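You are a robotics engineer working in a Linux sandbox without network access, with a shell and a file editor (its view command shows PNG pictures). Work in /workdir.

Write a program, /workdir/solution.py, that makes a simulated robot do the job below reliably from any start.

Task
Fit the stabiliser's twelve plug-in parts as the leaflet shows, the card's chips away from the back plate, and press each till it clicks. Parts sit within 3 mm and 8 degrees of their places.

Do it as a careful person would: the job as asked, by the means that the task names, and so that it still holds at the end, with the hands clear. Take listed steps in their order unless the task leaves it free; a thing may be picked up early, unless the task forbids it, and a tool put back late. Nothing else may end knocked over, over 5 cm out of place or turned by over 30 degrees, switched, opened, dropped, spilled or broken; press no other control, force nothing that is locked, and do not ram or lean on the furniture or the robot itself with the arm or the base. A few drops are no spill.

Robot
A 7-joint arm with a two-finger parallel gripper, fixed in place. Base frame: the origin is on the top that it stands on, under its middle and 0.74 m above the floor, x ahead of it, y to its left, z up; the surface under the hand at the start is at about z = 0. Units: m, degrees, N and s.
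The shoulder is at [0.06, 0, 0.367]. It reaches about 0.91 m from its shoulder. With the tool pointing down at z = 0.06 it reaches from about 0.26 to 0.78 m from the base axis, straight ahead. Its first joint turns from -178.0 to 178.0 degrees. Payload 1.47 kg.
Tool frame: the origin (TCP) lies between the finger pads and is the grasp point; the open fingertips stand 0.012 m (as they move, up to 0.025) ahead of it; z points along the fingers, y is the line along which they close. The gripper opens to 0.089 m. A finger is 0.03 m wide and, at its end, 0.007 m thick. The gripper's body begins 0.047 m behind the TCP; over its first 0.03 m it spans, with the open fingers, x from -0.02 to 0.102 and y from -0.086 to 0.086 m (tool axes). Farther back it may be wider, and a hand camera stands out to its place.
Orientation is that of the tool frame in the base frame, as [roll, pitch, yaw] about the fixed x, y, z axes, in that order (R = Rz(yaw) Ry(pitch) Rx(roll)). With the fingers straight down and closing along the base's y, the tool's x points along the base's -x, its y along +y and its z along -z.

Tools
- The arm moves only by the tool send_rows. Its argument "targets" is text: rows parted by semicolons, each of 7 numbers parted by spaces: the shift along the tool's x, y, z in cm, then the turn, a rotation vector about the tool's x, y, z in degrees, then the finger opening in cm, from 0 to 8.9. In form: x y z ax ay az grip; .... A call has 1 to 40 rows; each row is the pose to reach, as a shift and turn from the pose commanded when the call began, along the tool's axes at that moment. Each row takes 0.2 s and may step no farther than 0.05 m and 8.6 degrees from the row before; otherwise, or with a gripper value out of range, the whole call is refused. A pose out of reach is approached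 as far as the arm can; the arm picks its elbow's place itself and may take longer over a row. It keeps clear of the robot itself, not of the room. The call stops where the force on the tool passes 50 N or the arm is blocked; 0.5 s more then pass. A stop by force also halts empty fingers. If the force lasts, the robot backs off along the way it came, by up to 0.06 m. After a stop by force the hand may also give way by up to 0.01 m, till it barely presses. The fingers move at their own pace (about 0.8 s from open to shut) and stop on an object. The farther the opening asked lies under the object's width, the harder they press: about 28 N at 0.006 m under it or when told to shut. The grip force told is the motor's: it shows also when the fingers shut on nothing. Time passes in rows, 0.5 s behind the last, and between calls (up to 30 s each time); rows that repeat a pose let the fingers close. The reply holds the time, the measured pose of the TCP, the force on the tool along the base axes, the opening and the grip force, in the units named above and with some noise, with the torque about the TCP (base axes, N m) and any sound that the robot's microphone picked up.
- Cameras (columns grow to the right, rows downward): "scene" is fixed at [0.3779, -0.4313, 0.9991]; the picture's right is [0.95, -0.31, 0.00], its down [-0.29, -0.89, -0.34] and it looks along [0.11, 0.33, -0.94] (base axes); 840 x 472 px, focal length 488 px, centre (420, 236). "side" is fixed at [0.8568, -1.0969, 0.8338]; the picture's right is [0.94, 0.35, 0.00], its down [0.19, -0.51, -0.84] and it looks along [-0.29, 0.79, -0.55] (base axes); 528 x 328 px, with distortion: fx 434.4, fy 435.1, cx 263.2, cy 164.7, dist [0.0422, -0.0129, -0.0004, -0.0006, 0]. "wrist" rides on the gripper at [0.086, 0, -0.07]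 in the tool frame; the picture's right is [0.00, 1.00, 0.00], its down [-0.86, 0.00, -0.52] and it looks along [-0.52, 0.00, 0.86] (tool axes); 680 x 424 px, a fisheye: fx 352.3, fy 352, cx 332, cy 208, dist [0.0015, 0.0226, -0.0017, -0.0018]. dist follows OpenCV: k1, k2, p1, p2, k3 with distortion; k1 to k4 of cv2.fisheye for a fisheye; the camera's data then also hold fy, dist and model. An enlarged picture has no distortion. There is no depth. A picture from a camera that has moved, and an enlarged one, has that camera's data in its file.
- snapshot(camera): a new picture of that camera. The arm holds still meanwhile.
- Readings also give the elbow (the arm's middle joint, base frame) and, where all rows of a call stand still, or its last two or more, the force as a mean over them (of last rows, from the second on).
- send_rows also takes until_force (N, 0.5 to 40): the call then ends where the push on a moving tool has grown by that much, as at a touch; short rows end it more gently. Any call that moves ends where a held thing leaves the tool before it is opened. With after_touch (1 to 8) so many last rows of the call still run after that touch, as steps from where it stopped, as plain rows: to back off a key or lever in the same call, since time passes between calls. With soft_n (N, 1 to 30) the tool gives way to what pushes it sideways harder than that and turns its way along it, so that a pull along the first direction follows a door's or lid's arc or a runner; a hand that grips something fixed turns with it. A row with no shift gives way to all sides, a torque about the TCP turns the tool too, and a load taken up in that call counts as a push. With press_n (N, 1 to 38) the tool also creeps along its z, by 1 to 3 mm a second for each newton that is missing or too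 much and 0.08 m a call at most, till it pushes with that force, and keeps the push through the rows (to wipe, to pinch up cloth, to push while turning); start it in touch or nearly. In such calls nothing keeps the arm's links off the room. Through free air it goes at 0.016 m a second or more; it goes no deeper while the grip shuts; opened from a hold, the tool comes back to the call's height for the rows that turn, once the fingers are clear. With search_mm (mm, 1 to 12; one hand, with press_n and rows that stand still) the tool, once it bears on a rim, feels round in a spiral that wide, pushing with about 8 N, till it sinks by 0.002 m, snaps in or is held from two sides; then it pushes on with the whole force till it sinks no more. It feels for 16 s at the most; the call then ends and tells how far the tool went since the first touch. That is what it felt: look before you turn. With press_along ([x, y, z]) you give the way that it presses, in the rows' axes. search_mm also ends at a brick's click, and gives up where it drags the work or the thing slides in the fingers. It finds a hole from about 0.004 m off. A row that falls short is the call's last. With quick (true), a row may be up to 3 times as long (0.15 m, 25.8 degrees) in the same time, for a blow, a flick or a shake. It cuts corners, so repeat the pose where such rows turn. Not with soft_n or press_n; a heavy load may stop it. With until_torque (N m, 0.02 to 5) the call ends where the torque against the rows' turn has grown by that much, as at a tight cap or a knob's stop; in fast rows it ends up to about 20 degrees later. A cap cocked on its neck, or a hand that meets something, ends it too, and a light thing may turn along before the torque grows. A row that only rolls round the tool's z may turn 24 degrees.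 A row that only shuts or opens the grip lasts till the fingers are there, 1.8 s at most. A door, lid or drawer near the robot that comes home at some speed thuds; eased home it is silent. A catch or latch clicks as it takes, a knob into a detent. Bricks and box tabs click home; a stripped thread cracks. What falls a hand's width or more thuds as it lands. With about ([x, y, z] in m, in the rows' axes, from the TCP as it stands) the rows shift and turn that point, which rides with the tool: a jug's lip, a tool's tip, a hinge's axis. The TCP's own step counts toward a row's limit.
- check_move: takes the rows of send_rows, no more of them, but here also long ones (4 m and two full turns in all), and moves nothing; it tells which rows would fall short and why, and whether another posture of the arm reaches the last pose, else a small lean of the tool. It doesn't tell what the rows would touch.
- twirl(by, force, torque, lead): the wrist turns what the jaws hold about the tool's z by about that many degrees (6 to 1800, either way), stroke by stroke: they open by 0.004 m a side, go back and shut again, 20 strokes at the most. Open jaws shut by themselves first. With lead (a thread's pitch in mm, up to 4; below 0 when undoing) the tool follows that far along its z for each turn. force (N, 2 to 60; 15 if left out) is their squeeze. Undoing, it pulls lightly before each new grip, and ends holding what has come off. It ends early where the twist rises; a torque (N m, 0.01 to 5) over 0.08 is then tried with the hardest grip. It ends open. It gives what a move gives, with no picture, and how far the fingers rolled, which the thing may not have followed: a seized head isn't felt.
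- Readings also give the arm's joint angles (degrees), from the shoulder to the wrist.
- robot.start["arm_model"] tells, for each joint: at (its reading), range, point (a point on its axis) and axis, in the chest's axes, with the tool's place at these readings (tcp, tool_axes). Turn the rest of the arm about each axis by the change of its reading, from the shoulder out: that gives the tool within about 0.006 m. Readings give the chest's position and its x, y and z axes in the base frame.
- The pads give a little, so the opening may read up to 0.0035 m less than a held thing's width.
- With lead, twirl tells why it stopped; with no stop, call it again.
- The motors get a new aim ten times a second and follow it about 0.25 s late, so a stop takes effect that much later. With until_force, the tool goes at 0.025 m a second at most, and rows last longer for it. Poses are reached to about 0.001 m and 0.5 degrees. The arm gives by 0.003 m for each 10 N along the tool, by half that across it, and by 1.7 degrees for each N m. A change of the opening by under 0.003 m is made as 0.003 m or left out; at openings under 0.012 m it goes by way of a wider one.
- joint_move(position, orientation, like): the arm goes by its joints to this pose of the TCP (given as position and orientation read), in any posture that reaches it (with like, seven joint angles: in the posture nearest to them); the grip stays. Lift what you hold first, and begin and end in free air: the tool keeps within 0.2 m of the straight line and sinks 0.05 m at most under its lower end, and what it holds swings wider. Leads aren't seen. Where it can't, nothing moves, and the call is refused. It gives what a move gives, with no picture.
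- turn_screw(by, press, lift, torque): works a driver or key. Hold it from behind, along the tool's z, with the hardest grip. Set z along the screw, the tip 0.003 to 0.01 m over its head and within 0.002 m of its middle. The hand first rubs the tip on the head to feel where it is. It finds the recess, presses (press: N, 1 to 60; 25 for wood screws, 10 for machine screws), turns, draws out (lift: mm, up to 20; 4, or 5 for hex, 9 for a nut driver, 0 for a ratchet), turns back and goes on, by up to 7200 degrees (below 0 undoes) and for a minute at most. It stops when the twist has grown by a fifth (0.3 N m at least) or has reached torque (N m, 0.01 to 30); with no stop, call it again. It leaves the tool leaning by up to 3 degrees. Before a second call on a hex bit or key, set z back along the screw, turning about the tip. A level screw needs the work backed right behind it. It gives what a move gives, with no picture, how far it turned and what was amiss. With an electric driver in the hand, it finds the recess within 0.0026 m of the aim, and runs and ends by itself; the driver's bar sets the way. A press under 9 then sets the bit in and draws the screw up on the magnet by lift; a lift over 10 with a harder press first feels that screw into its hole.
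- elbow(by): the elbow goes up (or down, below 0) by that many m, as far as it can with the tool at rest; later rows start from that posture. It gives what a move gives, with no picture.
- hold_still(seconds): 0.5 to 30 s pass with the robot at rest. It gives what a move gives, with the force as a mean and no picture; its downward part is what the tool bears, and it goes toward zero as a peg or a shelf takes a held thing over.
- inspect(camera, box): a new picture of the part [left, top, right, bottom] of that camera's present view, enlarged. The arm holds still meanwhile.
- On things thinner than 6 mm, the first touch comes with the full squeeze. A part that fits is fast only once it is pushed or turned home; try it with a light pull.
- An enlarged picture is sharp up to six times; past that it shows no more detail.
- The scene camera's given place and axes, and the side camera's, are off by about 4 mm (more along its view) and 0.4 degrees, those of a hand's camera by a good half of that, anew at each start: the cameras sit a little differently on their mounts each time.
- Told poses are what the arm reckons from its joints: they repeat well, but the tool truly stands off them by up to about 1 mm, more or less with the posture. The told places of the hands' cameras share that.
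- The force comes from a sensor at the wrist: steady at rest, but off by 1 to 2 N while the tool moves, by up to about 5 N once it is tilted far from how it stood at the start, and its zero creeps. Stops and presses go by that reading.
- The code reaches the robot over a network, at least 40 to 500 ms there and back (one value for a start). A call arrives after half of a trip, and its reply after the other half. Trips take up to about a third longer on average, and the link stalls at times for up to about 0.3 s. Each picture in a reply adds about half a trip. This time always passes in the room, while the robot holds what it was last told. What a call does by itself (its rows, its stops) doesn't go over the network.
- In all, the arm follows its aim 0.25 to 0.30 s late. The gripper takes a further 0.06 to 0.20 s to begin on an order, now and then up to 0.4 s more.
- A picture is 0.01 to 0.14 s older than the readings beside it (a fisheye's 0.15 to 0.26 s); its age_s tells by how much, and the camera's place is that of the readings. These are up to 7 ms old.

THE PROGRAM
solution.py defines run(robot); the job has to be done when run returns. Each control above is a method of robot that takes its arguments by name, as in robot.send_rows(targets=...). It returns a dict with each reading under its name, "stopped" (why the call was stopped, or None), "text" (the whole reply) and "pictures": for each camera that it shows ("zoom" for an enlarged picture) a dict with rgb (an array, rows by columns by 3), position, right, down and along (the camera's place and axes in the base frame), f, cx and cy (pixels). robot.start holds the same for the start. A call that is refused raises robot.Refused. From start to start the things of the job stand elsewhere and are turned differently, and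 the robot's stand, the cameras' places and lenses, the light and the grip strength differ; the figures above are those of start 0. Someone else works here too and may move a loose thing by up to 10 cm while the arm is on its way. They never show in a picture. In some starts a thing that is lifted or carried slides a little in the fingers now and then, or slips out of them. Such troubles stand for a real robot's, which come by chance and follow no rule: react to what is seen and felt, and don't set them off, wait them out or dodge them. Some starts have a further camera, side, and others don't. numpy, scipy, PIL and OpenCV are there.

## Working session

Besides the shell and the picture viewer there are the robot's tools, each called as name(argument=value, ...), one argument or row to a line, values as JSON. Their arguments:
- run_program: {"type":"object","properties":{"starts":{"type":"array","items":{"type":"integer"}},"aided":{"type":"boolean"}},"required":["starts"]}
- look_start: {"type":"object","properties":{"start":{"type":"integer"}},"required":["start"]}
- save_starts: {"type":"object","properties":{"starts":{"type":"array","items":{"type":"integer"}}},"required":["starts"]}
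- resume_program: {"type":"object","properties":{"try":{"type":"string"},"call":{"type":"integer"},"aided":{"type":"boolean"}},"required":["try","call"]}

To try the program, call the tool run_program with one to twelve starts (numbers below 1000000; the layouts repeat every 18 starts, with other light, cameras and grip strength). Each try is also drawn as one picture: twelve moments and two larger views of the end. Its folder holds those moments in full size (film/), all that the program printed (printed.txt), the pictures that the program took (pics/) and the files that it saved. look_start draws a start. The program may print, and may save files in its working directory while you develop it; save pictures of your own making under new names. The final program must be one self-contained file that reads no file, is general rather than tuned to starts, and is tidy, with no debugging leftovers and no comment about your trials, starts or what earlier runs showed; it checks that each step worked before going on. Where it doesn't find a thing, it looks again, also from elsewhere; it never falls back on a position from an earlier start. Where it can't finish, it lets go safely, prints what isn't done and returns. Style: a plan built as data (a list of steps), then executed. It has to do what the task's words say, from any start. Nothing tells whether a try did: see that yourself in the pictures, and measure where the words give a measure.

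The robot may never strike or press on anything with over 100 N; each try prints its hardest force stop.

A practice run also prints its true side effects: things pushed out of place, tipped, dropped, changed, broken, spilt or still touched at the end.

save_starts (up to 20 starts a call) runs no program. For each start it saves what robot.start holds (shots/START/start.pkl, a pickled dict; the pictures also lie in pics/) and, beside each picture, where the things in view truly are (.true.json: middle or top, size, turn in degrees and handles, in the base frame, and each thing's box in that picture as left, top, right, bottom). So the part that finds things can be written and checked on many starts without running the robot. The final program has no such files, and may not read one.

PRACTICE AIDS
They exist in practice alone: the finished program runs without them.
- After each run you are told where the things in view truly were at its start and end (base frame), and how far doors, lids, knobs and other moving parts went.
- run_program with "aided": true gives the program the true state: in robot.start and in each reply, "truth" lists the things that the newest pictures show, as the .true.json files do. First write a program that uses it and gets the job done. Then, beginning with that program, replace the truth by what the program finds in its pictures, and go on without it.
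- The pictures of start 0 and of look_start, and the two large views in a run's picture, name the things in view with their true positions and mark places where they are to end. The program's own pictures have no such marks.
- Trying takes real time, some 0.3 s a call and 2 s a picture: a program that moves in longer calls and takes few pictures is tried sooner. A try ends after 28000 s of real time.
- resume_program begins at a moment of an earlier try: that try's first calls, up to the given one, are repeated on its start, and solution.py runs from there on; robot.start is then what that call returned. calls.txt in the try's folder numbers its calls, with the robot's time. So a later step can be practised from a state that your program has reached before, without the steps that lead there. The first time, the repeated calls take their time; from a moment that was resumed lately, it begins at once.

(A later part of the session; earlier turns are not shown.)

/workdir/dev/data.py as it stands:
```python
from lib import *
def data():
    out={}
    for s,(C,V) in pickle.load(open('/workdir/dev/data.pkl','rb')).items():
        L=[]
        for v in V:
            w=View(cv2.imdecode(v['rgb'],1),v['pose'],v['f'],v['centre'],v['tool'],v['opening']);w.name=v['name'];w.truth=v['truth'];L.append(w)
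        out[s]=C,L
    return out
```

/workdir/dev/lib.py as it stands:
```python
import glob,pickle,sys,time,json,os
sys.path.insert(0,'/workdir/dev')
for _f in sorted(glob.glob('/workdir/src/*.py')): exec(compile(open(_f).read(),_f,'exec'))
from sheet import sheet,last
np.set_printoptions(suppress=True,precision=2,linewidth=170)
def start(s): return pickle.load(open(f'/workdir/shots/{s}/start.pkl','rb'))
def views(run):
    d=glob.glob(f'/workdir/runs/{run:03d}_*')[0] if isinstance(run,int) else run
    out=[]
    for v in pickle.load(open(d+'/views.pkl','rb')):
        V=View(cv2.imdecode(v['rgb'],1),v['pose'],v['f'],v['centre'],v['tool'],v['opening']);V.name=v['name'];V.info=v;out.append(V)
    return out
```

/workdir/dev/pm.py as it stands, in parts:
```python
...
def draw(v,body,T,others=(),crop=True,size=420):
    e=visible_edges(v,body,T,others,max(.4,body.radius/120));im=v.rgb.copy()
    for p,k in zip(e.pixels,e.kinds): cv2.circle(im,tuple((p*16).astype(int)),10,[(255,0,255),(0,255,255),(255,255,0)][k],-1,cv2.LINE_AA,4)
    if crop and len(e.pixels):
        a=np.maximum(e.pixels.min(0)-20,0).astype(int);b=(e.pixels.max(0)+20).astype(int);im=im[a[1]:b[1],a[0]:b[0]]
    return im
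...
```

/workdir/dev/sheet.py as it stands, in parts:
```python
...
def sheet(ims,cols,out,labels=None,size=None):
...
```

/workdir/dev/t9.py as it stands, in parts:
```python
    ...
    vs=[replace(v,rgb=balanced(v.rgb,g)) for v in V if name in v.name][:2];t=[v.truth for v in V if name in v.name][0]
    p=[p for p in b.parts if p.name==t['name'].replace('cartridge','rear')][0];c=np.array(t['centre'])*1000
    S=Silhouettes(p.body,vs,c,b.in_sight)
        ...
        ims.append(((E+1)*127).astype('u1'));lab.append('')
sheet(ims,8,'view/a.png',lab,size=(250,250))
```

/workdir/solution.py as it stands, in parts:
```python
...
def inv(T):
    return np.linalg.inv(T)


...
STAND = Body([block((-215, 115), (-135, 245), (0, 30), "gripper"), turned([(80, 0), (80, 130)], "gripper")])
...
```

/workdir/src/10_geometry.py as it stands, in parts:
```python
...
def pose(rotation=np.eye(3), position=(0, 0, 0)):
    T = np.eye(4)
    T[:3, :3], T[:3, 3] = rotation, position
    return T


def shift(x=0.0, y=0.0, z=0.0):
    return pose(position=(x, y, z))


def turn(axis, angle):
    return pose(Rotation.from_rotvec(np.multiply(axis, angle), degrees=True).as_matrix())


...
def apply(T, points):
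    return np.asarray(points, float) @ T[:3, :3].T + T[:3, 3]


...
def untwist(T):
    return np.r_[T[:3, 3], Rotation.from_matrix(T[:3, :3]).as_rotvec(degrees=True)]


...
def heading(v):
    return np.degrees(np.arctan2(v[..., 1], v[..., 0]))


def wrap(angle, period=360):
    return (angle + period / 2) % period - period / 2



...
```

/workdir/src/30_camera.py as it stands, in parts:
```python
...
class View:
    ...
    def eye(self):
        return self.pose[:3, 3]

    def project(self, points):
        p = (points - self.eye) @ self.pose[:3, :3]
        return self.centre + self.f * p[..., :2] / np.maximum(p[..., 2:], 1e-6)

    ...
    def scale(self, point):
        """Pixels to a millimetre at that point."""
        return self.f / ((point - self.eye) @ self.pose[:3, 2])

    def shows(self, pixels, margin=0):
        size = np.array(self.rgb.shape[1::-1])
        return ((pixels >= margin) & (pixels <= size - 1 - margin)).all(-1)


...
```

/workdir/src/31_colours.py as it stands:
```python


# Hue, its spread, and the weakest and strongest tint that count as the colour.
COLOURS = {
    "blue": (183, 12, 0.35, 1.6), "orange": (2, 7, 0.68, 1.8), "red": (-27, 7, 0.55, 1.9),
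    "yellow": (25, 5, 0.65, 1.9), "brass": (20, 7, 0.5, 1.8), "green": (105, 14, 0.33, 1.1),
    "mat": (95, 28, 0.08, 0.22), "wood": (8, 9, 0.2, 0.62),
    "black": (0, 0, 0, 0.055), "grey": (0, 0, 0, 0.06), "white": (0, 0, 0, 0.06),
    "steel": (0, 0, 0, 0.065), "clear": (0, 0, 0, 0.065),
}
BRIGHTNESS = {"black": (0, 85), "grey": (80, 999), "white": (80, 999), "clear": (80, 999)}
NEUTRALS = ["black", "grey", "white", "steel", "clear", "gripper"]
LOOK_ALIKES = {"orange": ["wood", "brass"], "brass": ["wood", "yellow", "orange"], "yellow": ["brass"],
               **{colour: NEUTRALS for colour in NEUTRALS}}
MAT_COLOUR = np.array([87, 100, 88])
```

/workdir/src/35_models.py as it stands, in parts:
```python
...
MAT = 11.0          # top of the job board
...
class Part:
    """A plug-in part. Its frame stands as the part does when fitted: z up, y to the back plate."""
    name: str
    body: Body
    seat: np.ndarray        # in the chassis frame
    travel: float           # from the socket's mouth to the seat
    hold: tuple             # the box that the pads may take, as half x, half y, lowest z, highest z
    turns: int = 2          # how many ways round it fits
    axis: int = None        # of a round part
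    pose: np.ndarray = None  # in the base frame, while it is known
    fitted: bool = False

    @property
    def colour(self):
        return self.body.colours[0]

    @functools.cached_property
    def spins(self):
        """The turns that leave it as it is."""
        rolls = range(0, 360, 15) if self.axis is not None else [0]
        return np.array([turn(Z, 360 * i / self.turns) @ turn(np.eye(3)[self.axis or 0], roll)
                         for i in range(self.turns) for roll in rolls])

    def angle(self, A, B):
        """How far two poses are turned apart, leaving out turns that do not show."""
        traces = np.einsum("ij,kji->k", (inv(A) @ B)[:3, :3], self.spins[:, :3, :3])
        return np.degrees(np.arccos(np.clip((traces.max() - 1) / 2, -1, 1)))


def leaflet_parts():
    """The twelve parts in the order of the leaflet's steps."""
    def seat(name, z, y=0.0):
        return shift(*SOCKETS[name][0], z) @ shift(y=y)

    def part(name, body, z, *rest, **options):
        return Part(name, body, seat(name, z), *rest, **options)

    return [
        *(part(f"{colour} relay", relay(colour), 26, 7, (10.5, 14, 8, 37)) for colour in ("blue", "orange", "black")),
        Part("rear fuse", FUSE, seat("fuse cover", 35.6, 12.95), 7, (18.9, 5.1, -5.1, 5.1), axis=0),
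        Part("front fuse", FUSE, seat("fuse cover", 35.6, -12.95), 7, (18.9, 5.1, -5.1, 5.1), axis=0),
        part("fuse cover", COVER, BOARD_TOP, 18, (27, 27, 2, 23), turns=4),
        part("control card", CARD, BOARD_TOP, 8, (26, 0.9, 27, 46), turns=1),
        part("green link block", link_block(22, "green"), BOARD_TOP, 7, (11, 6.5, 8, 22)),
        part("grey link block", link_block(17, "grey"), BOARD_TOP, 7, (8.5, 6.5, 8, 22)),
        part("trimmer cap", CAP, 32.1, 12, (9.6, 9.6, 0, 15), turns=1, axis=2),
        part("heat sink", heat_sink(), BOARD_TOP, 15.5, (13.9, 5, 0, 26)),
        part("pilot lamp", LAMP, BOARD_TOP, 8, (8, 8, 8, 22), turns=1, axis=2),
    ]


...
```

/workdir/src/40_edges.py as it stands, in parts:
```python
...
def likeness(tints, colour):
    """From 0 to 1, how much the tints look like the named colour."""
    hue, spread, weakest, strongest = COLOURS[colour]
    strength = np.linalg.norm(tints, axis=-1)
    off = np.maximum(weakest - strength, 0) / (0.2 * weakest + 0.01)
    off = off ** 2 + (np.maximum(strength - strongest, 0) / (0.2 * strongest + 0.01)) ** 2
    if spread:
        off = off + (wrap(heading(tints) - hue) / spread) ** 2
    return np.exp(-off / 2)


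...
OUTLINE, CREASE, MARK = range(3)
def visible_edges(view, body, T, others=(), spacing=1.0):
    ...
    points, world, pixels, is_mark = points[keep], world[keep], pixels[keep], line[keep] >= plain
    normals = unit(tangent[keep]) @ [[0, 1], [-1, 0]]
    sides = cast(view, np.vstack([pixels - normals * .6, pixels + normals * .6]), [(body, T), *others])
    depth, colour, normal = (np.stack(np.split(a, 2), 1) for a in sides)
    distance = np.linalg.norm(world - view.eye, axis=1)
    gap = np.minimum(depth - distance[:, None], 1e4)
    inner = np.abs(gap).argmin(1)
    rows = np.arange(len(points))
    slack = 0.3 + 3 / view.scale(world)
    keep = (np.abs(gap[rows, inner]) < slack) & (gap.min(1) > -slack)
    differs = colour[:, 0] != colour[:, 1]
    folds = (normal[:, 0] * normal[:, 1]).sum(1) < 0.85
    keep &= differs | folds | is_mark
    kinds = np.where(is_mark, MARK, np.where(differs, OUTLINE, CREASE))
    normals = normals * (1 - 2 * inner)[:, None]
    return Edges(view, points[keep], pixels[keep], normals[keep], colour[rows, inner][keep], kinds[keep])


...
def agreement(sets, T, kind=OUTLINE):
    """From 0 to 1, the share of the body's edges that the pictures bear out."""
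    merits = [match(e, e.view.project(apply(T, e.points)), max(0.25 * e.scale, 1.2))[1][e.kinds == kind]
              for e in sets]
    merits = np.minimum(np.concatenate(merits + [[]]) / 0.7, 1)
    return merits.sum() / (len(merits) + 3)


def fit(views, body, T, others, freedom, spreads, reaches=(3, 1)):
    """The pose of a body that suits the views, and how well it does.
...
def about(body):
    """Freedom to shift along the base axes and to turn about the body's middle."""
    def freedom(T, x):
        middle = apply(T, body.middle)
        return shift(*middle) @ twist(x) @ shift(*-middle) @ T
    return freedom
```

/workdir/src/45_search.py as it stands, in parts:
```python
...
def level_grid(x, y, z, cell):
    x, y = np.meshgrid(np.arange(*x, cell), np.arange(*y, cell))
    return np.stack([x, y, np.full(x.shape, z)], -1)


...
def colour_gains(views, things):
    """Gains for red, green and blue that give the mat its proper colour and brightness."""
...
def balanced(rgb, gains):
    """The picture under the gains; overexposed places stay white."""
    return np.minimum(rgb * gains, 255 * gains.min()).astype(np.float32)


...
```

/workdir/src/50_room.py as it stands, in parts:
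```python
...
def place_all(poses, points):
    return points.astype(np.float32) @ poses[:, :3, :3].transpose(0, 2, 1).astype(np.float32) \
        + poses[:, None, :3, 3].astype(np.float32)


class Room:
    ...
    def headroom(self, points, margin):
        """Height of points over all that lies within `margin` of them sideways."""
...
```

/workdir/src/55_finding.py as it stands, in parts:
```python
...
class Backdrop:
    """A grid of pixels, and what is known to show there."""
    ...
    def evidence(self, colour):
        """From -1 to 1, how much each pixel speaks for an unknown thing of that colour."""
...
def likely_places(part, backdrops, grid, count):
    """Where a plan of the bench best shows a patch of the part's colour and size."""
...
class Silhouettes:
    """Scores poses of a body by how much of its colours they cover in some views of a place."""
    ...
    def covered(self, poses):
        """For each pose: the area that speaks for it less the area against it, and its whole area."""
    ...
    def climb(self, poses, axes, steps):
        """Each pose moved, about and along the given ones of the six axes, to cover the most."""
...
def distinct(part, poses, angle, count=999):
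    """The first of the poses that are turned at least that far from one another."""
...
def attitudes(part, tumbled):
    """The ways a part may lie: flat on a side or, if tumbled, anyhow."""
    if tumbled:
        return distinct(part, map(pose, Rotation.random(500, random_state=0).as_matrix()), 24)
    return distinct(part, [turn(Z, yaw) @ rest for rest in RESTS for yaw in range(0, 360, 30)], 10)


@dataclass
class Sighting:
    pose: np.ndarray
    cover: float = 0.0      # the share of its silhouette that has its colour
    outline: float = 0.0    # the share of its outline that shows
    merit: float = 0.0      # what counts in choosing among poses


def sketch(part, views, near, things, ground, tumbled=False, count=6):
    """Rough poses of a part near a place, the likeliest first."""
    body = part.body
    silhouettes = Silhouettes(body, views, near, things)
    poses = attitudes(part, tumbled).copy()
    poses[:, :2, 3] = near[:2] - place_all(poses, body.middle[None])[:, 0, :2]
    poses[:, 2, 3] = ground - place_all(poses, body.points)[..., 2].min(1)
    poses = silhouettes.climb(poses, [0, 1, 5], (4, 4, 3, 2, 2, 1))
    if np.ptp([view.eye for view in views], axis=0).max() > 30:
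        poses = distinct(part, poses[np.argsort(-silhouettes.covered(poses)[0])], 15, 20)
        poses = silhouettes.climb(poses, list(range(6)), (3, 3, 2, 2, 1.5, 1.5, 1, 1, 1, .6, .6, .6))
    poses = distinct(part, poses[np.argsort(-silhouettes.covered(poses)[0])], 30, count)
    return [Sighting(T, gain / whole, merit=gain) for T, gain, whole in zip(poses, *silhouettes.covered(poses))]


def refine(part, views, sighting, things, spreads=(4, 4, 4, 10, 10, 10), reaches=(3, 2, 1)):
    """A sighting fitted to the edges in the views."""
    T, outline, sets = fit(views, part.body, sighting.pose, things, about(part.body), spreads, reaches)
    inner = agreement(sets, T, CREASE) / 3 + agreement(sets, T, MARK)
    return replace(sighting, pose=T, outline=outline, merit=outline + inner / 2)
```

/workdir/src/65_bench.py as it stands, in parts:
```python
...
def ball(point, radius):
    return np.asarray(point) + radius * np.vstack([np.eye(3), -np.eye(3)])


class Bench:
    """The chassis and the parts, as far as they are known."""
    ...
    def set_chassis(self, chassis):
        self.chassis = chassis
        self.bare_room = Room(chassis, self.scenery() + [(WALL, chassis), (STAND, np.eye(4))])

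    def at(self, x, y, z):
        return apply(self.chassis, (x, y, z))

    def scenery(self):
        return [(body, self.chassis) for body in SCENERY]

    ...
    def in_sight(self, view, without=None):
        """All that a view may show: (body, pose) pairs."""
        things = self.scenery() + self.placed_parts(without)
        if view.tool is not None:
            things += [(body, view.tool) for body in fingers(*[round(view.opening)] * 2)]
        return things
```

```bash
cd /workdir && python3 - <<'E'
s=open('src/40_edges.py').read()
s=s.replace('''    keep &= differs | folds | is_mark
''','''    keep &= (differs | folds | is_mark) & np.isin(colour[rows, inner], body.colours)
''')
open('src/40_edges.py','w').write(s)
s=open('src/55_finding.py').read()
s=s[:s.index('@dataclass\nclass Sighting')]+'''@dataclass
class Sighting:
    pose: np.ndarray
    outline: float = 0.0    # the share of its outline that shows
    merit: float = 0.0      # what counts in choosing among poses
    cover: float = 0.0      # the share of its silhouette that has its colours


LYING = (4, 4, 0.7, 0.6, 0.6, 10)       # how far a fit may stray: shifts, then turns
SLIGHTLY = (2, 2, 0.7, 1.5, 1.5, 2)
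ANYHOW = (4, 4, 4, 10, 10, 10)


def refine(part, views, T, things, spreads, reaches=(3, 2, 1)):
    """A pose fitted to the edges in the views."""
    T, outline, sets = fit(views, part.body, T, things, about(part.body), spreads, reaches)
    inner = agreement(sets, T, CREASE) / 3 + agreement(sets, T, MARK)
    return Sighting(T, outline, outline + inner / 2 + 0.04 * (T[2, 2] > 0.95))


def identify(part, views, near, things, ground, guesses=()):
    """The likeliest pose of a part near a place; ground(points) gives the heights it may lie at."""
    body = part.body
    silhouettes = Silhouettes(body, views, near, things)

    def middles(poses):
        return place_all(poses, body.middle[None])[:, 0]

    def laid(poses):
        poses[:, 2, 3] += ground(middles(poses)) - place_all(poses, body.points)[..., 2].min(1)
        return poses

    def best(poses, angle, count):
        gains = silhouettes.covered(poses)[0]
        order = np.argsort(-gains)
        return distinct(part, poses[order[:max((gains > 0.6 * gains.max()).sum(), 1)]], angle, count)

    def roughly(tumbled):
        poses = attitudes(part, tumbled).copy()
        poses[:, :2, 3] = near[:2] - middles(poses)[:, :2]
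        poses = silhouettes.climb(laid(poses), [0, 1, 5], (4, 4, 3, 2))
        return silhouettes.climb(laid(poses), [0, 1, 5], (3, 2, 2, 1, 1, .6, .6))

    found = [refine(part, views, T, things, SLIGHTLY) for T in guesses]
    found += [refine(part, views, T, things, LYING) for T in best(roughly(False), 30, 6)]
    choice = max(found, key=lambda s: s.merit)
    if choice.outline < 0.8 and np.ptp([view.eye for view in views], axis=0).max() > 30:
        poses = np.vstack([best(roughly(True), 15, 20), [choice.pose]])
        poses = silhouettes.climb(poses, list(range(6)), (3, 3, 2, 2, 1.5, 1.5, 1, 1, 1, .6, .6, .6))
        tumbled = [refine(part, views, T, things, ANYHOW) for T in best(poses, 25, 6)]
        choice = max([replace(s, merit=s.merit - 0.08) for s in tumbled] + [choice], key=lambda s: s.merit)
    choice.cover = np.divide(*silhouettes.covered(choice.pose[None]))[0]
    choice.found = found
    return choice
'''
open('src/55_finding.py','w').write(s)
s=open('src/35_models.py').read()
s=s.replace('''    axis: int = None        # of a round part
''','''    axis: int = None        # of a round part
    nests: tuple = ()       # poses in the job board's nests, in the chassis frame
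''')
s=s.replace('''    return [
        *(part(''','''    fuse = dict(hold=(18.9, 5.1, -5.1, 5.1), axis=0, nests=(shift(-184.7, -32, 22.9), shift(-254.7, -32, 22.9)))
    return [
        *(part(''')
s=s.replace('7, (18.9, 5.1, -5.1, 5.1), axis=0)','7, **fuse)').replace('(26, 0.9, 27, 46), turns=1)','(26, 0.9, 27, 46), turns=1, nests=(shift(189.6, 55, MAT),))')
open('src/35_models.py','w').write(s)
s=open('src/65_bench.py').read()
s=s.replace('''    def scenery(self):''','''    def ground(self, points):
        """The height of the surface under the points; narrow things do not count."""
        around = points[:, None] + level_grid((-14, 15), (-14, 15), 0, 7).reshape(-1, 3)
        under = around[..., 2] - self.bare_room.headroom(around, 0)
        on_mat = self.bare_room.headroom(points * [1, 1, 0], 0) < 0
        return np.where(on_mat, np.maximum(np.percentile(under, 30, axis=1, method="lower"), MAT), 0)

    def scenery(self):''')
open('src/65_bench.py','w').write(s)
E
cat > dev/t8.py <<'E'
from data import *
from pm import draw
D=data();ims=[];lab=[]
for s in map(int,sys.argv[1:]):
    C,V=D[s];b=Bench(leaflet_parts());b.set_chassis(C)
    for cam in(0,1):
        vs=[v for v in V if (v.tool is None)==cam and v.name in('board','scene')];g=colour_gains(vs,b.in_sight)
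        for v in V:
            if (v.tool is None)==cam: v.rgb=balanced(v.rgb,g)
    cl=[v for v in V if v.truth]
    for k in range(0,len(cl),2):
        vs=cl[k:k+2];t=vs[0].truth;p=[p for p in b.parts if p.name==t['name'].replace('cartridge','rear')][0]
        c=np.array(t['centre'])*1000;t0=time.time()
        th=lambda v:b.in_sight(v,p)
        r=identify(p,vs,c+np.random.uniform(-3,3,3),th,b.ground,[C@n for n in p.nests if np.linalg.norm((C@n)[:2,3]-c[:2])<20])
        oth=sorted([x.merit for x in r.found if p.angle(x.pose,r.pose)>30]+[0])
        e=apply(r.pose,p.body.middle)-c;ti=np.degrees(np.arccos(r.pose[2,2]))
        if r.outline<.8 or r.merit-oth[-1]<.08 or np.abs(e).max()>2 or p.nests or abs(ti-t['tilt'])>3:
            print(s,f'{p.name:17s}','err',e.round(1),'tilt',round(ti,1),t['tilt'],'cov %.2f out %.2f merit %.2f next %.2f'%(r.cover,r.outline,r.merit,oth[-1]),'t %.1f'%(time.time()-t0),untwist(inv(C)@r.pose) if p.nests else '')
            for v in vs: v=replace(v,rgb=np.clip(v.rgb,0,255).astype('u1'));ims.append(draw(v,p.body,r.pose));lab.append(f'{s} {p.name}')
sheet(ims,8,'view/a.png',lab,size=(250,250))
E
python3 dev/t8.py 1 3 4 6 7 8 9
```

```text
1 rear fuse         err [-0.  -1.4 -0.2] tilt 0.1 0 cov 0.29 out 0.71 merit 0.91 next 0.00 t 0.4 [-254.87  -32.41   22.81    0.03    0.12   -0.09]
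1 rear fuse         err [ 0.7 -1.   0.5] tilt 0.5 0 cov 0.33 out 0.63 merit 0.82 next 0.00 t 0.3 [-184.61  -32.23   23.53   -0.22   -0.31    0.05]
1 fuse cover        err [ 0.8 -0.6 -1.1] tilt 0.2 0 cov 0.90 out 0.84 merit 1.01 next 0.98 t 0.3 
1 trimmer cap       err [ 0.1 -0.9  0.4] tilt 0.3 0 cov 0.78 out 0.92 merit 1.12 next 1.06 t 0.4 
1 control card      err [-0.1 -0.7  0.7] tilt 1.1 1 cov -0.25 out 0.68 merit 0.87 next 0.00 t 2.7 [189.81  58.3   11.82   1.18   0.4   -0.15]
1 green link block  err [ 0.4 -1.1 -0.2] tilt 86.9 90 cov 0.72 out 0.90 merit 0.93 next 0.73 t 3.1 
1 black relay       err [ 0.5 -0.6 -0.5] tilt 89.8 90 cov 0.43 out 0.79 merit 0.93 next 0.46 t 3.5 
3 rear fuse         err [-0.2 -0.4 -0.1] tilt 0.2 0 cov 0.22 out 0.66 merit 0.85 next 0.00 t 0.4 [-255.16  -31.83   23.14   -0.11    0.04    0.03]
3 rear fuse         err [-0.  -0.3 -0.1] tilt 0.2 0 cov 0.23 out 0.60 merit 0.79 next 0.00 t 0.3 [-184.97  -31.67   23.12   -0.07    0.13    0.46]
3 fuse cover        err [-0.4 -0.3 -2.5] tilt 0.4 0 cov 0.91 out 0.98 merit 1.17 next 1.13 t 0.3 
3 control card      err [-0.5 -0.7 -0.1] tilt 1.4 1 cov -0.12 out 0.50 merit 0.67 next 0.00 t 2.9 [189.57  57.94  11.12   1.45  -0.08  -0.07]
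4 rear fuse         err [ 1.  -0.4 -0. ] tilt 0.4 0 cov 0.13 out 0.78 merit 0.97 next 0.00 t 0.3 [-254.68  -32.23   22.94   -0.3    -0.15    0.1 ]
4 rear fuse         err [ 0.9 -1.5 -2.6] tilt 140.4 0 cov 0.31 out 0.79 merit 0.82 next 0.00 t 0.3 [-184.79  -33.2    20.34  143.95   -1.28  -26.85]
4 fuse cover        err [ 0.4 -0.8 -1.3] tilt 0.2 0 cov 0.84 out 0.77 merit 0.96 next 0.92 t 1.6 
4 control card      err [ 0.9 -0.6 -1.4] tilt 1.3 1 cov 0.02 out 0.83 merit 1.00 next 0.00 t 0.6 [190.04  58.2   10.04   1.43   0.08   0.02]
4 green link block  err [ 0.2 -0.6 -0.7] tilt 89.2 90 cov 0.55 out 0.75 merit 0.89 next 0.63 t 3.6 
6 rear fuse         err [-0.5 -1.7 -1.1] tilt 0.1 0 cov 0.49 out 0.69 merit 0.88 next 0.00 t 0.4 [-254.71  -32.69   21.77    0.02   -0.     -0.02]
6 rear fuse         err [-0.7 -1.5 -0.7] tilt 0.2 0 cov 0.35 out 0.67 merit 0.86 next 0.00 t 0.3 [-184.55  -32.59   22.26   -0.08    0.03   -0.06]
6 fuse cover        err [-0.4 -0.7 -2.3] tilt 0.1 0 cov 0.72 out 0.87 merit 1.07 next 1.03 t 0.3 
6 pilot lamp        err [-0.3 -1.1 -0.5] tilt 90.2 90 cov 0.49 out 0.76 merit 0.92 next 0.00 t 0.7 
6 control card      err [-0.7 -1.5 -0.1] tilt 1.6 1 cov 0.10 out 0.82 merit 0.99 next 0.00 t 0.6 [190.56  58.53  11.42   1.14  -1.28   0.47]
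7 rear fuse         err [-1.5  0.6 -1. ] tilt 0.2 0 cov 0.50 out 0.72 merit 0.92 next 0.00 t 0.3 [-254.97  -31.71   22.08    0.01    0.2    -0.01]
7 rear fuse         err [-0.7  0.7 -0.7] tilt 0.3 0 cov 0.58 out 0.70 merit 0.89 next 0.00 t 0.3 [-184.95  -31.32   22.46    0.07   -0.32    0.62]
7 fuse cover        err [ 2.8 -2.7 -1.8] tilt 0.2 0 cov 0.67 out 0.52 merit 0.66 next 0.61 t 1.8 
7 trimmer cap       err [-1.7 -0.4 -0.5] tilt 0.1 0 cov 0.80 out 0.95 merit 1.15 next 1.08 t 0.3 
7 control card      err [-0.8  0.5 -0.4] tilt 0.7 1 cov 0.41 out 0.91 merit 1.11 next 0.81 t 0.8 [190.05  57.81  10.99   0.71   0.34  -0.18]
8 rear fuse         err [ 0.7 -0.9 -1. ] tilt 0.2 0 cov 0.36 out 0.80 merit 0.99 next 0.00 t 0.4 [-254.88  -32.17   22.22   -0.08    0.13   -0.02]
8 rear fuse         err [ 0.4 -1.2 -0.8] tilt 0.3 0 cov 0.42 out 0.64 merit 0.83 next 0.00 t 0.3 [-185.19  -32.39   22.36   -0.04    0.26    0.36]
8 fuse cover        err [ 0.7 -1.  -1.5] tilt 0.3 0 cov 0.86 out 0.88 merit 1.07 next 1.03 t 0.4 
8 control card      err [ 0.4 -0.7 -0.9] tilt 1.6 1 cov -0.12 out 0.84 merit 1.01 next 0.00 t 0.6 [189.58  58.47  10.34   1.64   0.06   0.05]
9 rear fuse         err [1.  0.2 0.2] tilt 0.2 0 cov 0.43 out 0.68 merit 0.87 next 0.00 t 0.4 [-254.65  -31.18   23.06   -0.14   -0.14   -1.01]
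9 rear fuse         err [ 1.1 -0.8 -0.2] tilt 0.1 0 cov 0.25 out 0.62 merit 0.82 next 0.00 t 0.4 [-184.59  -32.18   22.8    -0.04   -0.14    0.05]
9 fuse cover        err [ 0.7 -0.6 -1.4] tilt 1.3 0 cov 0.83 out 0.80 merit 0.99 next 0.94 t 0.5 
9 trimmer cap       err [ 0.8 -1.2 -0.1] tilt 0.3 0 cov 0.80 out 0.92 merit 1.12 next 1.05 t 0.4 
9 control card      err [ 0.9 -0.9 -0.2] tilt 1.3 1 cov -0.30 out 0.82 merit 0.99 next 0.00 t 0.6 [190.5   57.5   11.25   0.99  -0.92   0.18]
```

View /workdir/view/a.png

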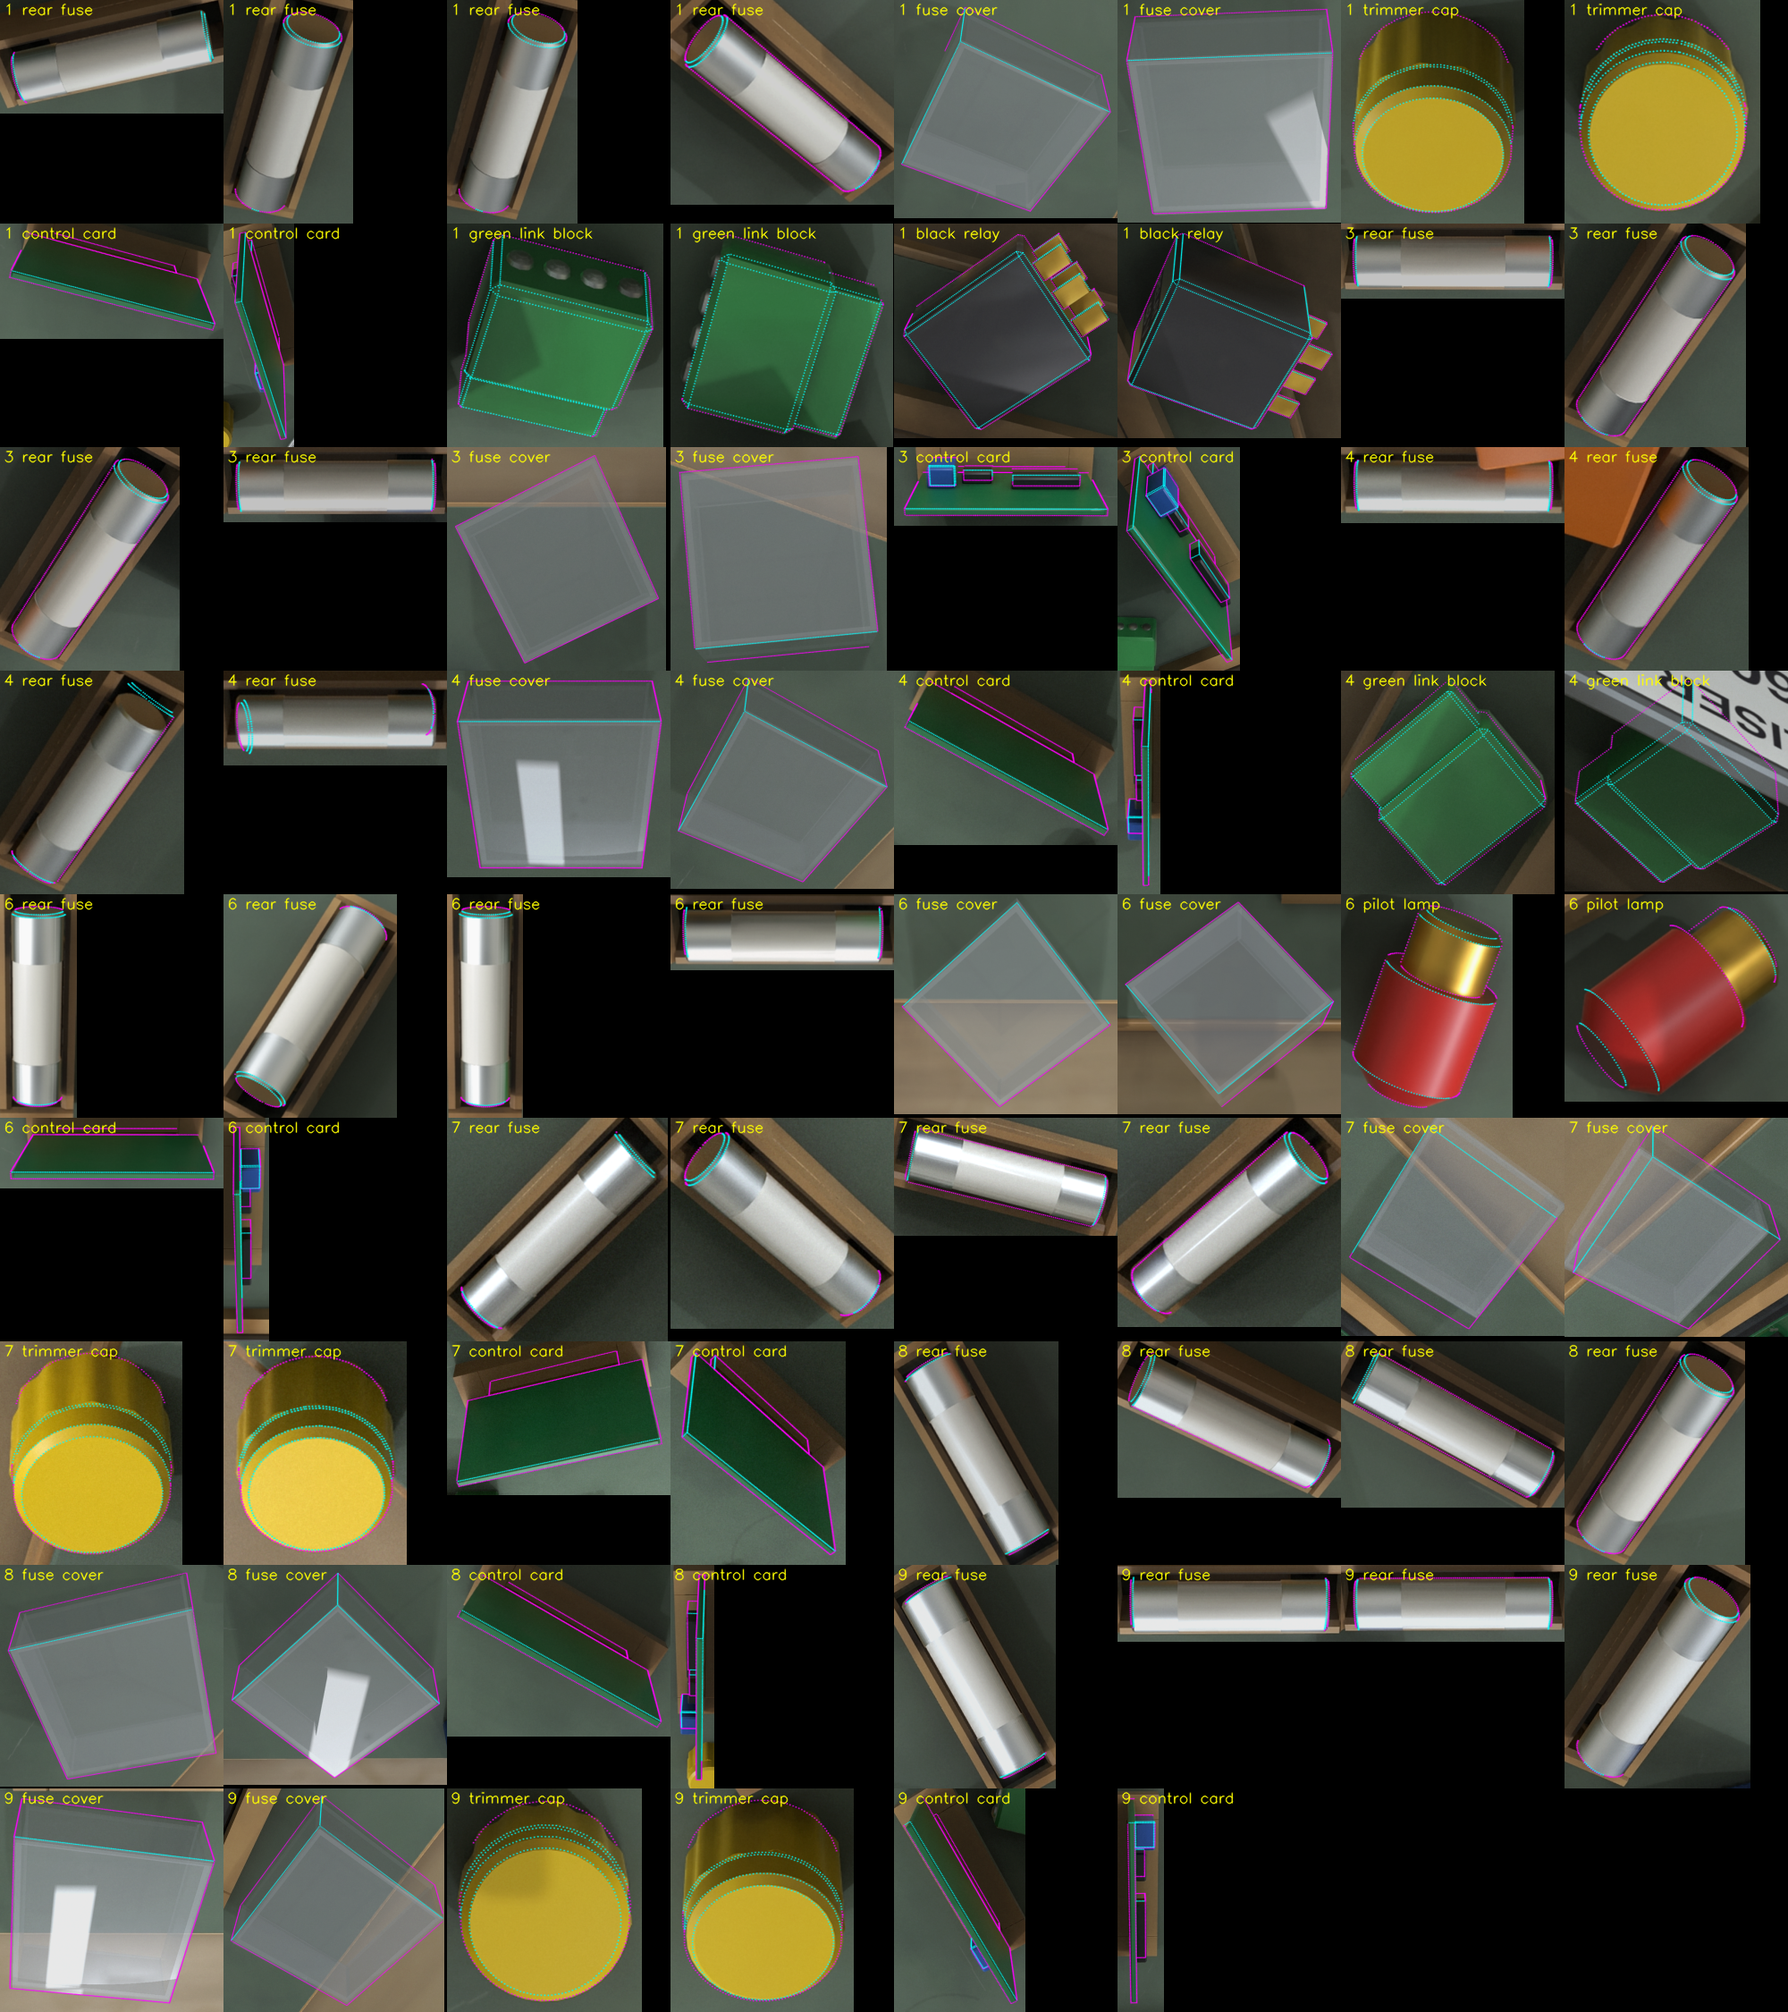

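```bash
cd /workdir && python3 - <<'E'
s=open('src/40_edges.py').read()
s=s.replace('slack = 0.3 + 3 / view.scale(world)','slack = 1.3 + 3 / view.scale(world)')
s=s.replace('''    if spread:
        off = off + (wrap(heading(tints) - hue) / spread) ** 2
    return np.exp(-off / 2)''','''    if spread:
        off = off + (wrap(heading(tints) - hue) / spread) ** 2
    return np.maximum(np.exp(-off / 2), likeness(tints, "clear on wood") if colour == "clear" else 0)''')
open('src/40_edges.py','w').write(s)
s=open('src/31_colours.py').read()
s=s.replace('"clear": (0, 0, 0, 0.065),','"clear": (0, 0, 0, 0.065), "clear on wood": (10, 25, 0.05, 0.14),')
open('src/31_colours.py','w').write(s)
s=open('src/35_models.py').read()
s=s.replace('nests=(shift(189.6, 55, MAT),))','nests=(shift(190, 58.1, MAT) @ turn(X, 1.2),))').replace('(shift(-184.7, -32, 22.9), shift(-254.7, -32, 22.9))','(shift(-184.8, -32, 22.9), shift(-254.8, -32, 22.9))')
open('src/35_models.py','w').write(s)
s=open('src/55_finding.py').read()
s=s.replace('''def identify(part, views, near, things, ground, guesses=()):
    """The likeliest pose of a part near a place; ground(points) gives the heights it may lie at."""
    body = part.body
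    silhouettes = Silhouettes(body, views, near, things)
''','''def identify(part, views, near, bench):
    """The likeliest pose of a loose part near a place."""
    body = part.body
    things = functools.partial(bench.in_sight, without=part)
    silhouettes = Silhouettes(body, views, near, things)
    core = silhouettes.points - 1.5 * silhouettes.normals

    def settled(T, spreads, doubt=0.0):
        sighting = refine(part, views, T, things, spreads)
        sunk = -bench.bare_room.headroom(apply(sighting.pose, core), 0).min()
        return replace(sighting, merit=sighting.merit - doubt - np.clip(0.05 * sunk, 0, 0.3))
''')
s=s.replace('+= ground(middles(poses))','+= bench.ground(middles(poses))')
s=s.replace('''    found = [refine(part, views, T, things, SLIGHTLY) for T in guesses]
    found += [refine(part, views, T, things, LYING) for T in best(roughly(False), 30, 6)]
''','''    nests = [T for T in (bench.chassis @ nest for nest in part.nests) if np.hypot(*(T[:2, 3] - near[:2])) < 25]
    found = [replace(s, merit=s.merit + 0.1) for s in (refine(part, views, T, things, SLIGHTLY) for T in nests)]
    found += [settled(T, LYING) for T in best(roughly(False), 30, 6)]
''')
s=s.replace('''        tumbled = [refine(part, views, T, things, ANYHOW) for T in best(poses, 25, 6)]
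        choice = max([replace(s, merit=s.merit - 0.08) for s in tumbled] + [choice], key=lambda s: s.merit)
''','''        choice = max([choice] + [settled(T, ANYHOW, 0.08) for T in best(poses, 25, 6)], key=lambda s: s.merit)
''')
open('src/55_finding.py','w').write(s)
s=open('dev/t8.py').read()
s=s.replace("th,b.ground,[C@n for n in p.nests if np.linalg.norm((C@n)[:2,3]-c[:2])<20])","b)").replace(' or p.nests or ',' or ').replace('r.merit-oth[-1]<.08','(r.merit-oth[-1]<.08 and "cover" not in p.name)')
open('dev/t8.py','w').write(s)
E
python3 dev/t8.py 1 3 4 6 7 8 9
cat > dev/t10.py <<'E'
from data import *
from pm import draw
D=data();ims=[];lab=[]
for s in map(int,sys.argv[1:]):
    C,V=D[s];b=Bench(leaflet_parts());b.set_chassis(C)
    vs=[v for v in V if v.name=='scene'];g=colour_gains(vs,b.in_sight)
    for v in vs: v.rgb=balanced(v.rgb,g)
    TR=[v.truth for v in V if v.truth][::2]
    grid=apply(C,level_grid((-430,430),(-300,170),22,2.5));t0=time.time()
    for p in sorted(b.parts,key=lambda p:-p.body.radius):
        if p is b.parts[5] or p.colour in NEUTRALS or 'green' in p.name: B=[Backdrop(v,v.project(grid),grid,b.in_sight(v),2.5) for v in vs] if 0 else None
    B=[Backdrop(v,v.project(grid),grid,b.in_sight(v),2.5) for v in vs];print('backdrops',time.time()-t0)
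    for p in sorted(b.parts,key=lambda p:-p.body.radius):
        t0=time.time();out=[]
        for c in likely_places(p,B,grid,6):
            v=max(vs,key=lambda v:v.shows(v.project(ball(c,40))).sum()*1e4+v.f)
            r=identify(p,[v],c,b);out.append(r)
        tt=[np.array(t['centre'])*1000 for t in TR if t['name']==p.name or('cartr' in t['name'] and p.name.endswith('fuse'))]
        er=lambda r:min(np.linalg.norm((apply(r.pose,p.body.middle)-c)[:2]) for c in tt)
        out.sort(key=lambda r:-(r.merit+r.cover))
        print(s,f'{p.name:17s}',' | '.join('%3.0f c%.2f o%.2f m%.2f'%(er(r),r.cover,r.outline,r.merit) for r in out[:4]),'t%.1f'%(time.time()-t0))
        if out: p.pose=out[0].pose
E
python3 dev/t10.py 1 3 9
```

```text
1 rear fuse         err [-0.  -1.2 -0.4] tilt 0.3 0 cov 0.27 out 0.63 merit 0.92 next 0.00 t 0.3 [-254.97  -32.29   22.57    0.16    0.34   -0.2 ]
1 rear fuse         err [ 0.5 -0.7 -0.1] tilt 0.5 0 cov 0.34 out 0.64 merit 0.93 next 0.00 t 0.3 [-184.93  -32.23   22.92    0.54   -0.25   -0.37]
1 trimmer cap       err [ 0.1 -0.9  0.4] tilt 0.2 0 cov 0.78 out 0.92 merit 1.12 next 1.07 t 0.4 
1 control card      err [ 0.  -1.   0.4] tilt 1.2 1 cov -0.24 out 0.68 merit 0.97 next 0.00 t 3.1 [190.06  58.25  11.53   1.22   0.47  -0.15]
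1 green link block  err [ 0.6 -1.3 -0.7] tilt 89.4 90 cov 0.73 out 0.79 merit 0.92 next 0.68 t 3.6 
1 black relay       err [ 0.5 -0.6 -0.5] tilt 89.8 90 cov 0.42 out 0.79 merit 0.93 next 0.45 t 4.0 
3 rear fuse         err [-0.3 -0.4 -0.5] tilt 1.0 0 cov 0.19 out 0.62 merit 0.90 next 0.00 t 0.4 [-255.24  -31.79   22.75    0.85    0.67    0.23]
3 rear fuse         err [-0.  -0.2 -0.3] tilt 0.6 0 cov 0.22 out 0.64 merit 0.92 next 0.00 t 0.3 [-184.97  -31.56   22.96    0.16    0.63    1.19]
3 fuse cover        err [-0.4 -0.3 -2.5] tilt 0.4 0 cov 0.93 out 0.98 merit 1.15 next 1.10 t 0.3 
3 control card      err [-0.5 -0.6  0. ] tilt 1.6 1 cov -0.13 out 0.50 merit 0.77 next 0.00 t 3.5 [189.56  58.02  11.23   1.6   -0.07  -0.08]
3 black relay       err [ 1.8 -3.5  7.3] tilt 0.1 90 cov 0.45 out 0.56 merit 0.68 next 0.46 t 4.0 
4 rear fuse         err [ 0.9 -0.4 -0.3] tilt 0.8 0 cov 0.13 out 0.61 merit 0.89 next 0.00 t 0.3 [-254.71  -32.27   22.64    0.42    0.72    0.28]
4 rear fuse         err [ 0.3 -0.9 -1. ] tilt 1.3 0 cov 0.23 out 0.61 merit 0.88 next 0.00 t 0.4 [-185.31  -32.59   21.99    1.27    0.52   -0.19]
4 fuse cover        err [ 0.4 -0.8 -1.3] tilt 0.2 0 cov 0.84 out 0.77 merit 0.96 next 0.92 t 2.0 
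4 green link block  err [ 0.2 -0.6 -0.7] tilt 89.2 90 cov 0.55 out 0.75 merit 0.89 next 0.63 t 3.7 
4 black relay       err [ 1.  -0.9 -0.6] tilt 90.4 90 cov 0.61 out 0.79 merit 0.93 next 0.69 t 4.1 
6 rear fuse         err [-0.5 -1.8 -1.1] tilt 0.6 0 cov 0.46 out 0.60 merit 0.90 next 0.00 t 0.4 [-254.72  -32.6    21.75    0.65    0.09   -0.03]
6 rear fuse         err [-0.5 -1.7  0.3] tilt 0.2 0 cov 0.36 out 0.55 merit 0.84 next 0.00 t 0.4 [-184.74  -32.35   23.26   -0.03    0.12   -0.09]
6 fuse cover        err [-0.4 -0.8 -2.3] tilt 0.3 0 cov 0.86 out 0.97 merit 1.15 next 1.11 t 0.3 
6 pilot lamp        err [-0.3 -1.1 -0.5] tilt 90.2 90 cov 0.49 out 0.69 merit 0.85 next 0.00 t 0.7 
7 rear fuse         err [-1.5  0.5 -0.9] tilt 0.4 0 cov 0.48 out 0.66 merit 0.95 next 0.00 t 0.3 [-254.91  -31.66   22.19   -0.27    0.11    0.05]
7 rear fuse         err [-0.9  0.8 -1. ] tilt 1.7 0 cov 0.54 out 0.73 merit 1.01 next 0.00 t 0.3 [-184.86  -31.56   22.08   -1.64   -0.03   -0.09]
8 rear fuse         err [ 0.4 -0.5 -0.4] tilt 0.1 0 cov 0.35 out 0.61 merit 0.88 next 0.00 t 0.4 [-255.19  -31.81   22.83   -0.04    0.06   -0.39]
8 rear fuse         err [ 0.4 -1.2 -0.8] tilt 0.2 0 cov 0.41 out 0.62 merit 0.91 next 0.00 t 0.4 [-185.19  -32.38   22.37   -0.07    0.23    0.42]
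9 rear fuse         err [ 1.  -0.1  0. ] tilt 0.8 0 cov 0.43 out 0.63 merit 0.92 next 0.00 t 0.4 [-254.69  -31.48   22.91   -0.08    0.7    -0.53]
9 rear fuse         err [ 0.9 -0.7 -0.6] tilt 0.2 0 cov 0.25 out 0.59 merit 0.89 next 0.00 t 0.4 [-184.75  -32.     22.37    0.22   -0.15   -0.4 ]
9 trimmer cap       err [ 0.8 -1.1 -0.1] tilt 0.4 0 cov 0.80 out 0.92 merit 1.13 next 1.06 t 0.4 
9 control card      err [ 1.  -0.9 -0.4] tilt 1.6 1 cov -0.34 out 0.78 merit 1.05 next 0.00 t 3.0 [190.7   57.58  11.1    1.12  -1.24   0.19]
backdrops 0.644432783126831
1 fuse cover          2 c0.92 o0.95 m1.15 | 258 c1.00 o0.20 m0.23 |  20 c0.53 o0.30 m0.38 |  19 c0.53 o0.23 m0.32 t1.1
1 control card       32 c0.17 o0.28 m0.34 t0.4
1 blue relay          2 c0.78 o0.94 m1.09 t0.4
1 orange relay        1 c0.73 o0.94 m1.08 t0.4
1 black relay       572 c0.84 o0.20 m0.24 | 604 c0.84 o0.19 m0.23 | 581 c0.89 o0.14 m0.18 | 561 c0.84 o0.17 m0.22 t1.9
1 rear fuse         464 c0.96 o0.70 m0.75 |  67 c0.00 o0.00 m0.04 |  54 c0.00 o0.00 m0.04 |  73 c0.00 o0.00 m0.04 t0.3
1 front fuse        474 c0.85 o0.62 m0.69 |  67 c0.00 o0.00 m0.04 |  54 c0.00 o0.00 m0.04 |  73 c0.00 o0.00 m0.04 t0.4
1 heat sink           1 c0.59 o0.97 m1.42 | 515 c0.00 o0.00 m0.00 | 503 c0.00 o0.00 m0.00 | 530 c0.00 o0.00 m0.00 t1.2
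1 green link block    1 c0.23 o0.93 m1.07 |  34 c-0.12 o0.63 m0.44 t0.5
1 grey link block   295 c-0.10 o0.68 m0.74 | 304 c0.00 o0.00 m0.00 | 289 c0.00 o0.00 m0.00 | 290 c0.00 o0.00 m0.00 t0.9
1 pilot lamp          1 c0.62 o0.96 m1.08 t0.1
1 trimmer cap         1 c0.90 o0.93 m1.11 t0.2
backdrops 0.6620099544525146
3 fuse cover          2 c0.93 o0.97 m1.17 | 223 c0.99 o0.30 m0.35 | 253 c1.00 o0.17 m0.19 | 219 c1.00 o0.08 m0.15 t1.1
3 control card       62 c0.11 o0.37 m0.43 t0.4
3 blue relay          1 c0.76 o0.95 m1.07 t0.4
3 orange relay        0 c0.70 o0.94 m1.06 t0.4
3 black relay       487 c0.88 o0.19 m0.24 | 467 c0.89 o0.15 m0.19 | 483 c0.79 o0.22 m0.28 | 482 c0.79 o0.21 m0.27 t1.9
3 rear fuse         274 c1.00 o0.35 m0.43 | 278 c0.99 o0.28 m0.35 | 267 c0.99 o0.26 m0.28 | 263 c1.00 o0.12 m0.24 t0.5
3 front fuse        277 c1.00 o0.43 m0.48 | 266 c0.99 o0.36 m0.39 | 278 c0.99 o0.28 m0.35 | 263 c0.98 o0.17 m0.25 t0.4
3 heat sink         587 c0.97 o0.24 m0.36 | 607 c1.00 o0.11 m0.32 | 589 c1.00 o0.15 m0.29 | 644 c1.00 o0.13 m0.23 t1.5
3 green link block    1 c0.26 o0.95 m1.10 t0.3
3 grey link block   740 c0.96 o0.27 m0.31 | 724 c0.99 o0.22 m0.26 | 737 c0.99 o0.18 m0.22 | 719 c1.00 o0.15 m0.18 t1.4
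3 pilot lamp          1 c0.55 o0.92 m1.05 t0.1
3 trimmer cap         1 c0.80 o0.95 m1.11 t0.2
backdrops 0.6052603721618652
9 fuse cover          1 c0.93 o0.97 m1.17 | 342 c1.00 o0.27 m0.30 | 324 c0.77 o0.26 m0.35 | 325 c0.90 o0.22 m0.03 t1.0
9 control card       24 c0.13 o0.44 m0.25 t0.4
9 blue relay          1 c0.85 o0.92 m1.04 t0.4
9 orange relay        1 c0.53 o0.93 m1.08 t0.3
9 black relay       374 c0.85 o0.24 m0.31 | 344 c0.89 o0.18 m0.24 | 329 c0.85 o0.19 m0.25 | 357 c0.85 o0.18 m0.24 t1.7
9 rear fuse         248 c1.00 o0.09 m0.15 | 251 c0.99 o0.31 m0.16 | 132 c0.00 o0.00 m0.04 | 130 c0.00 o0.00 m0.04 t0.3
9 front fuse        244 c1.00 o0.15 m0.22 | 251 c0.99 o0.31 m0.16 | 132 c0.00 o0.00 m0.04 | 130 c0.00 o0.00 m0.04 t0.3
9 heat sink         749 c1.00 o0.08 m0.32 | 740 c1.00 o0.12 m0.21 | 436 c0.00 o0.00 m0.00 | 420 c0.00 o0.00 m0.00 t1.2
9 green link block    2 c0.53 o0.94 m1.13 |   8 c0.32 o0.75 m0.85 t0.6
9 grey link block   739 c0.89 o0.13 m0.15 | 736 c1.00 o0.13 m-0.11 | 437 c0.00 o0.00 m0.00 | 417 c0.00 o0.00 m0.00 t1.2
9 pilot lamp          2 c0.57 o0.93 m1.05 t0.1
9 trimmer cap         3 c0.92 o0.94 m1.12 t0.2
```

```bash
cd /workdir && cat > dev/t11.py <<'E'
from data import *
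D=data();ims=[];lab=[]
for s in map(int,sys.argv[1:]):
    C,V=D[s];b=Bench(leaflet_parts());b.set_chassis(C)
    vs=[v for v in V if v.name=='scene'];g=colour_gains(vs,b.in_sight)
    for v in vs: v.rgb=balanced(v.rgb,g)
    grid=apply(C,level_grid((-460,460),(-330,200),22,2.5))
    B=[Backdrop(v,v.project(grid),grid,b.in_sight(v)+[(STAND,np.eye(4))],2.5) for v in vs]
    n=np.maximum(sum(x.open for x in B),1)
    im=sum(x.rgb*x.open[...,None] for x in B)/n[...,None]
    E=np.stack([sum(x.evidence(c) for x in B)/n for c in('black','white','green')],-1)
    ims+=[np.clip(im,0,255).astype('u1')[::-1],((E+1)*127).astype('u1')[::-1]];lab+=[s,'']
sheet(ims,4,'view/a.png',lab,size=(500,290))
E
python3 dev/t11.py 0 1 3 4 6 7 8 9
```

```text
(no output)
```

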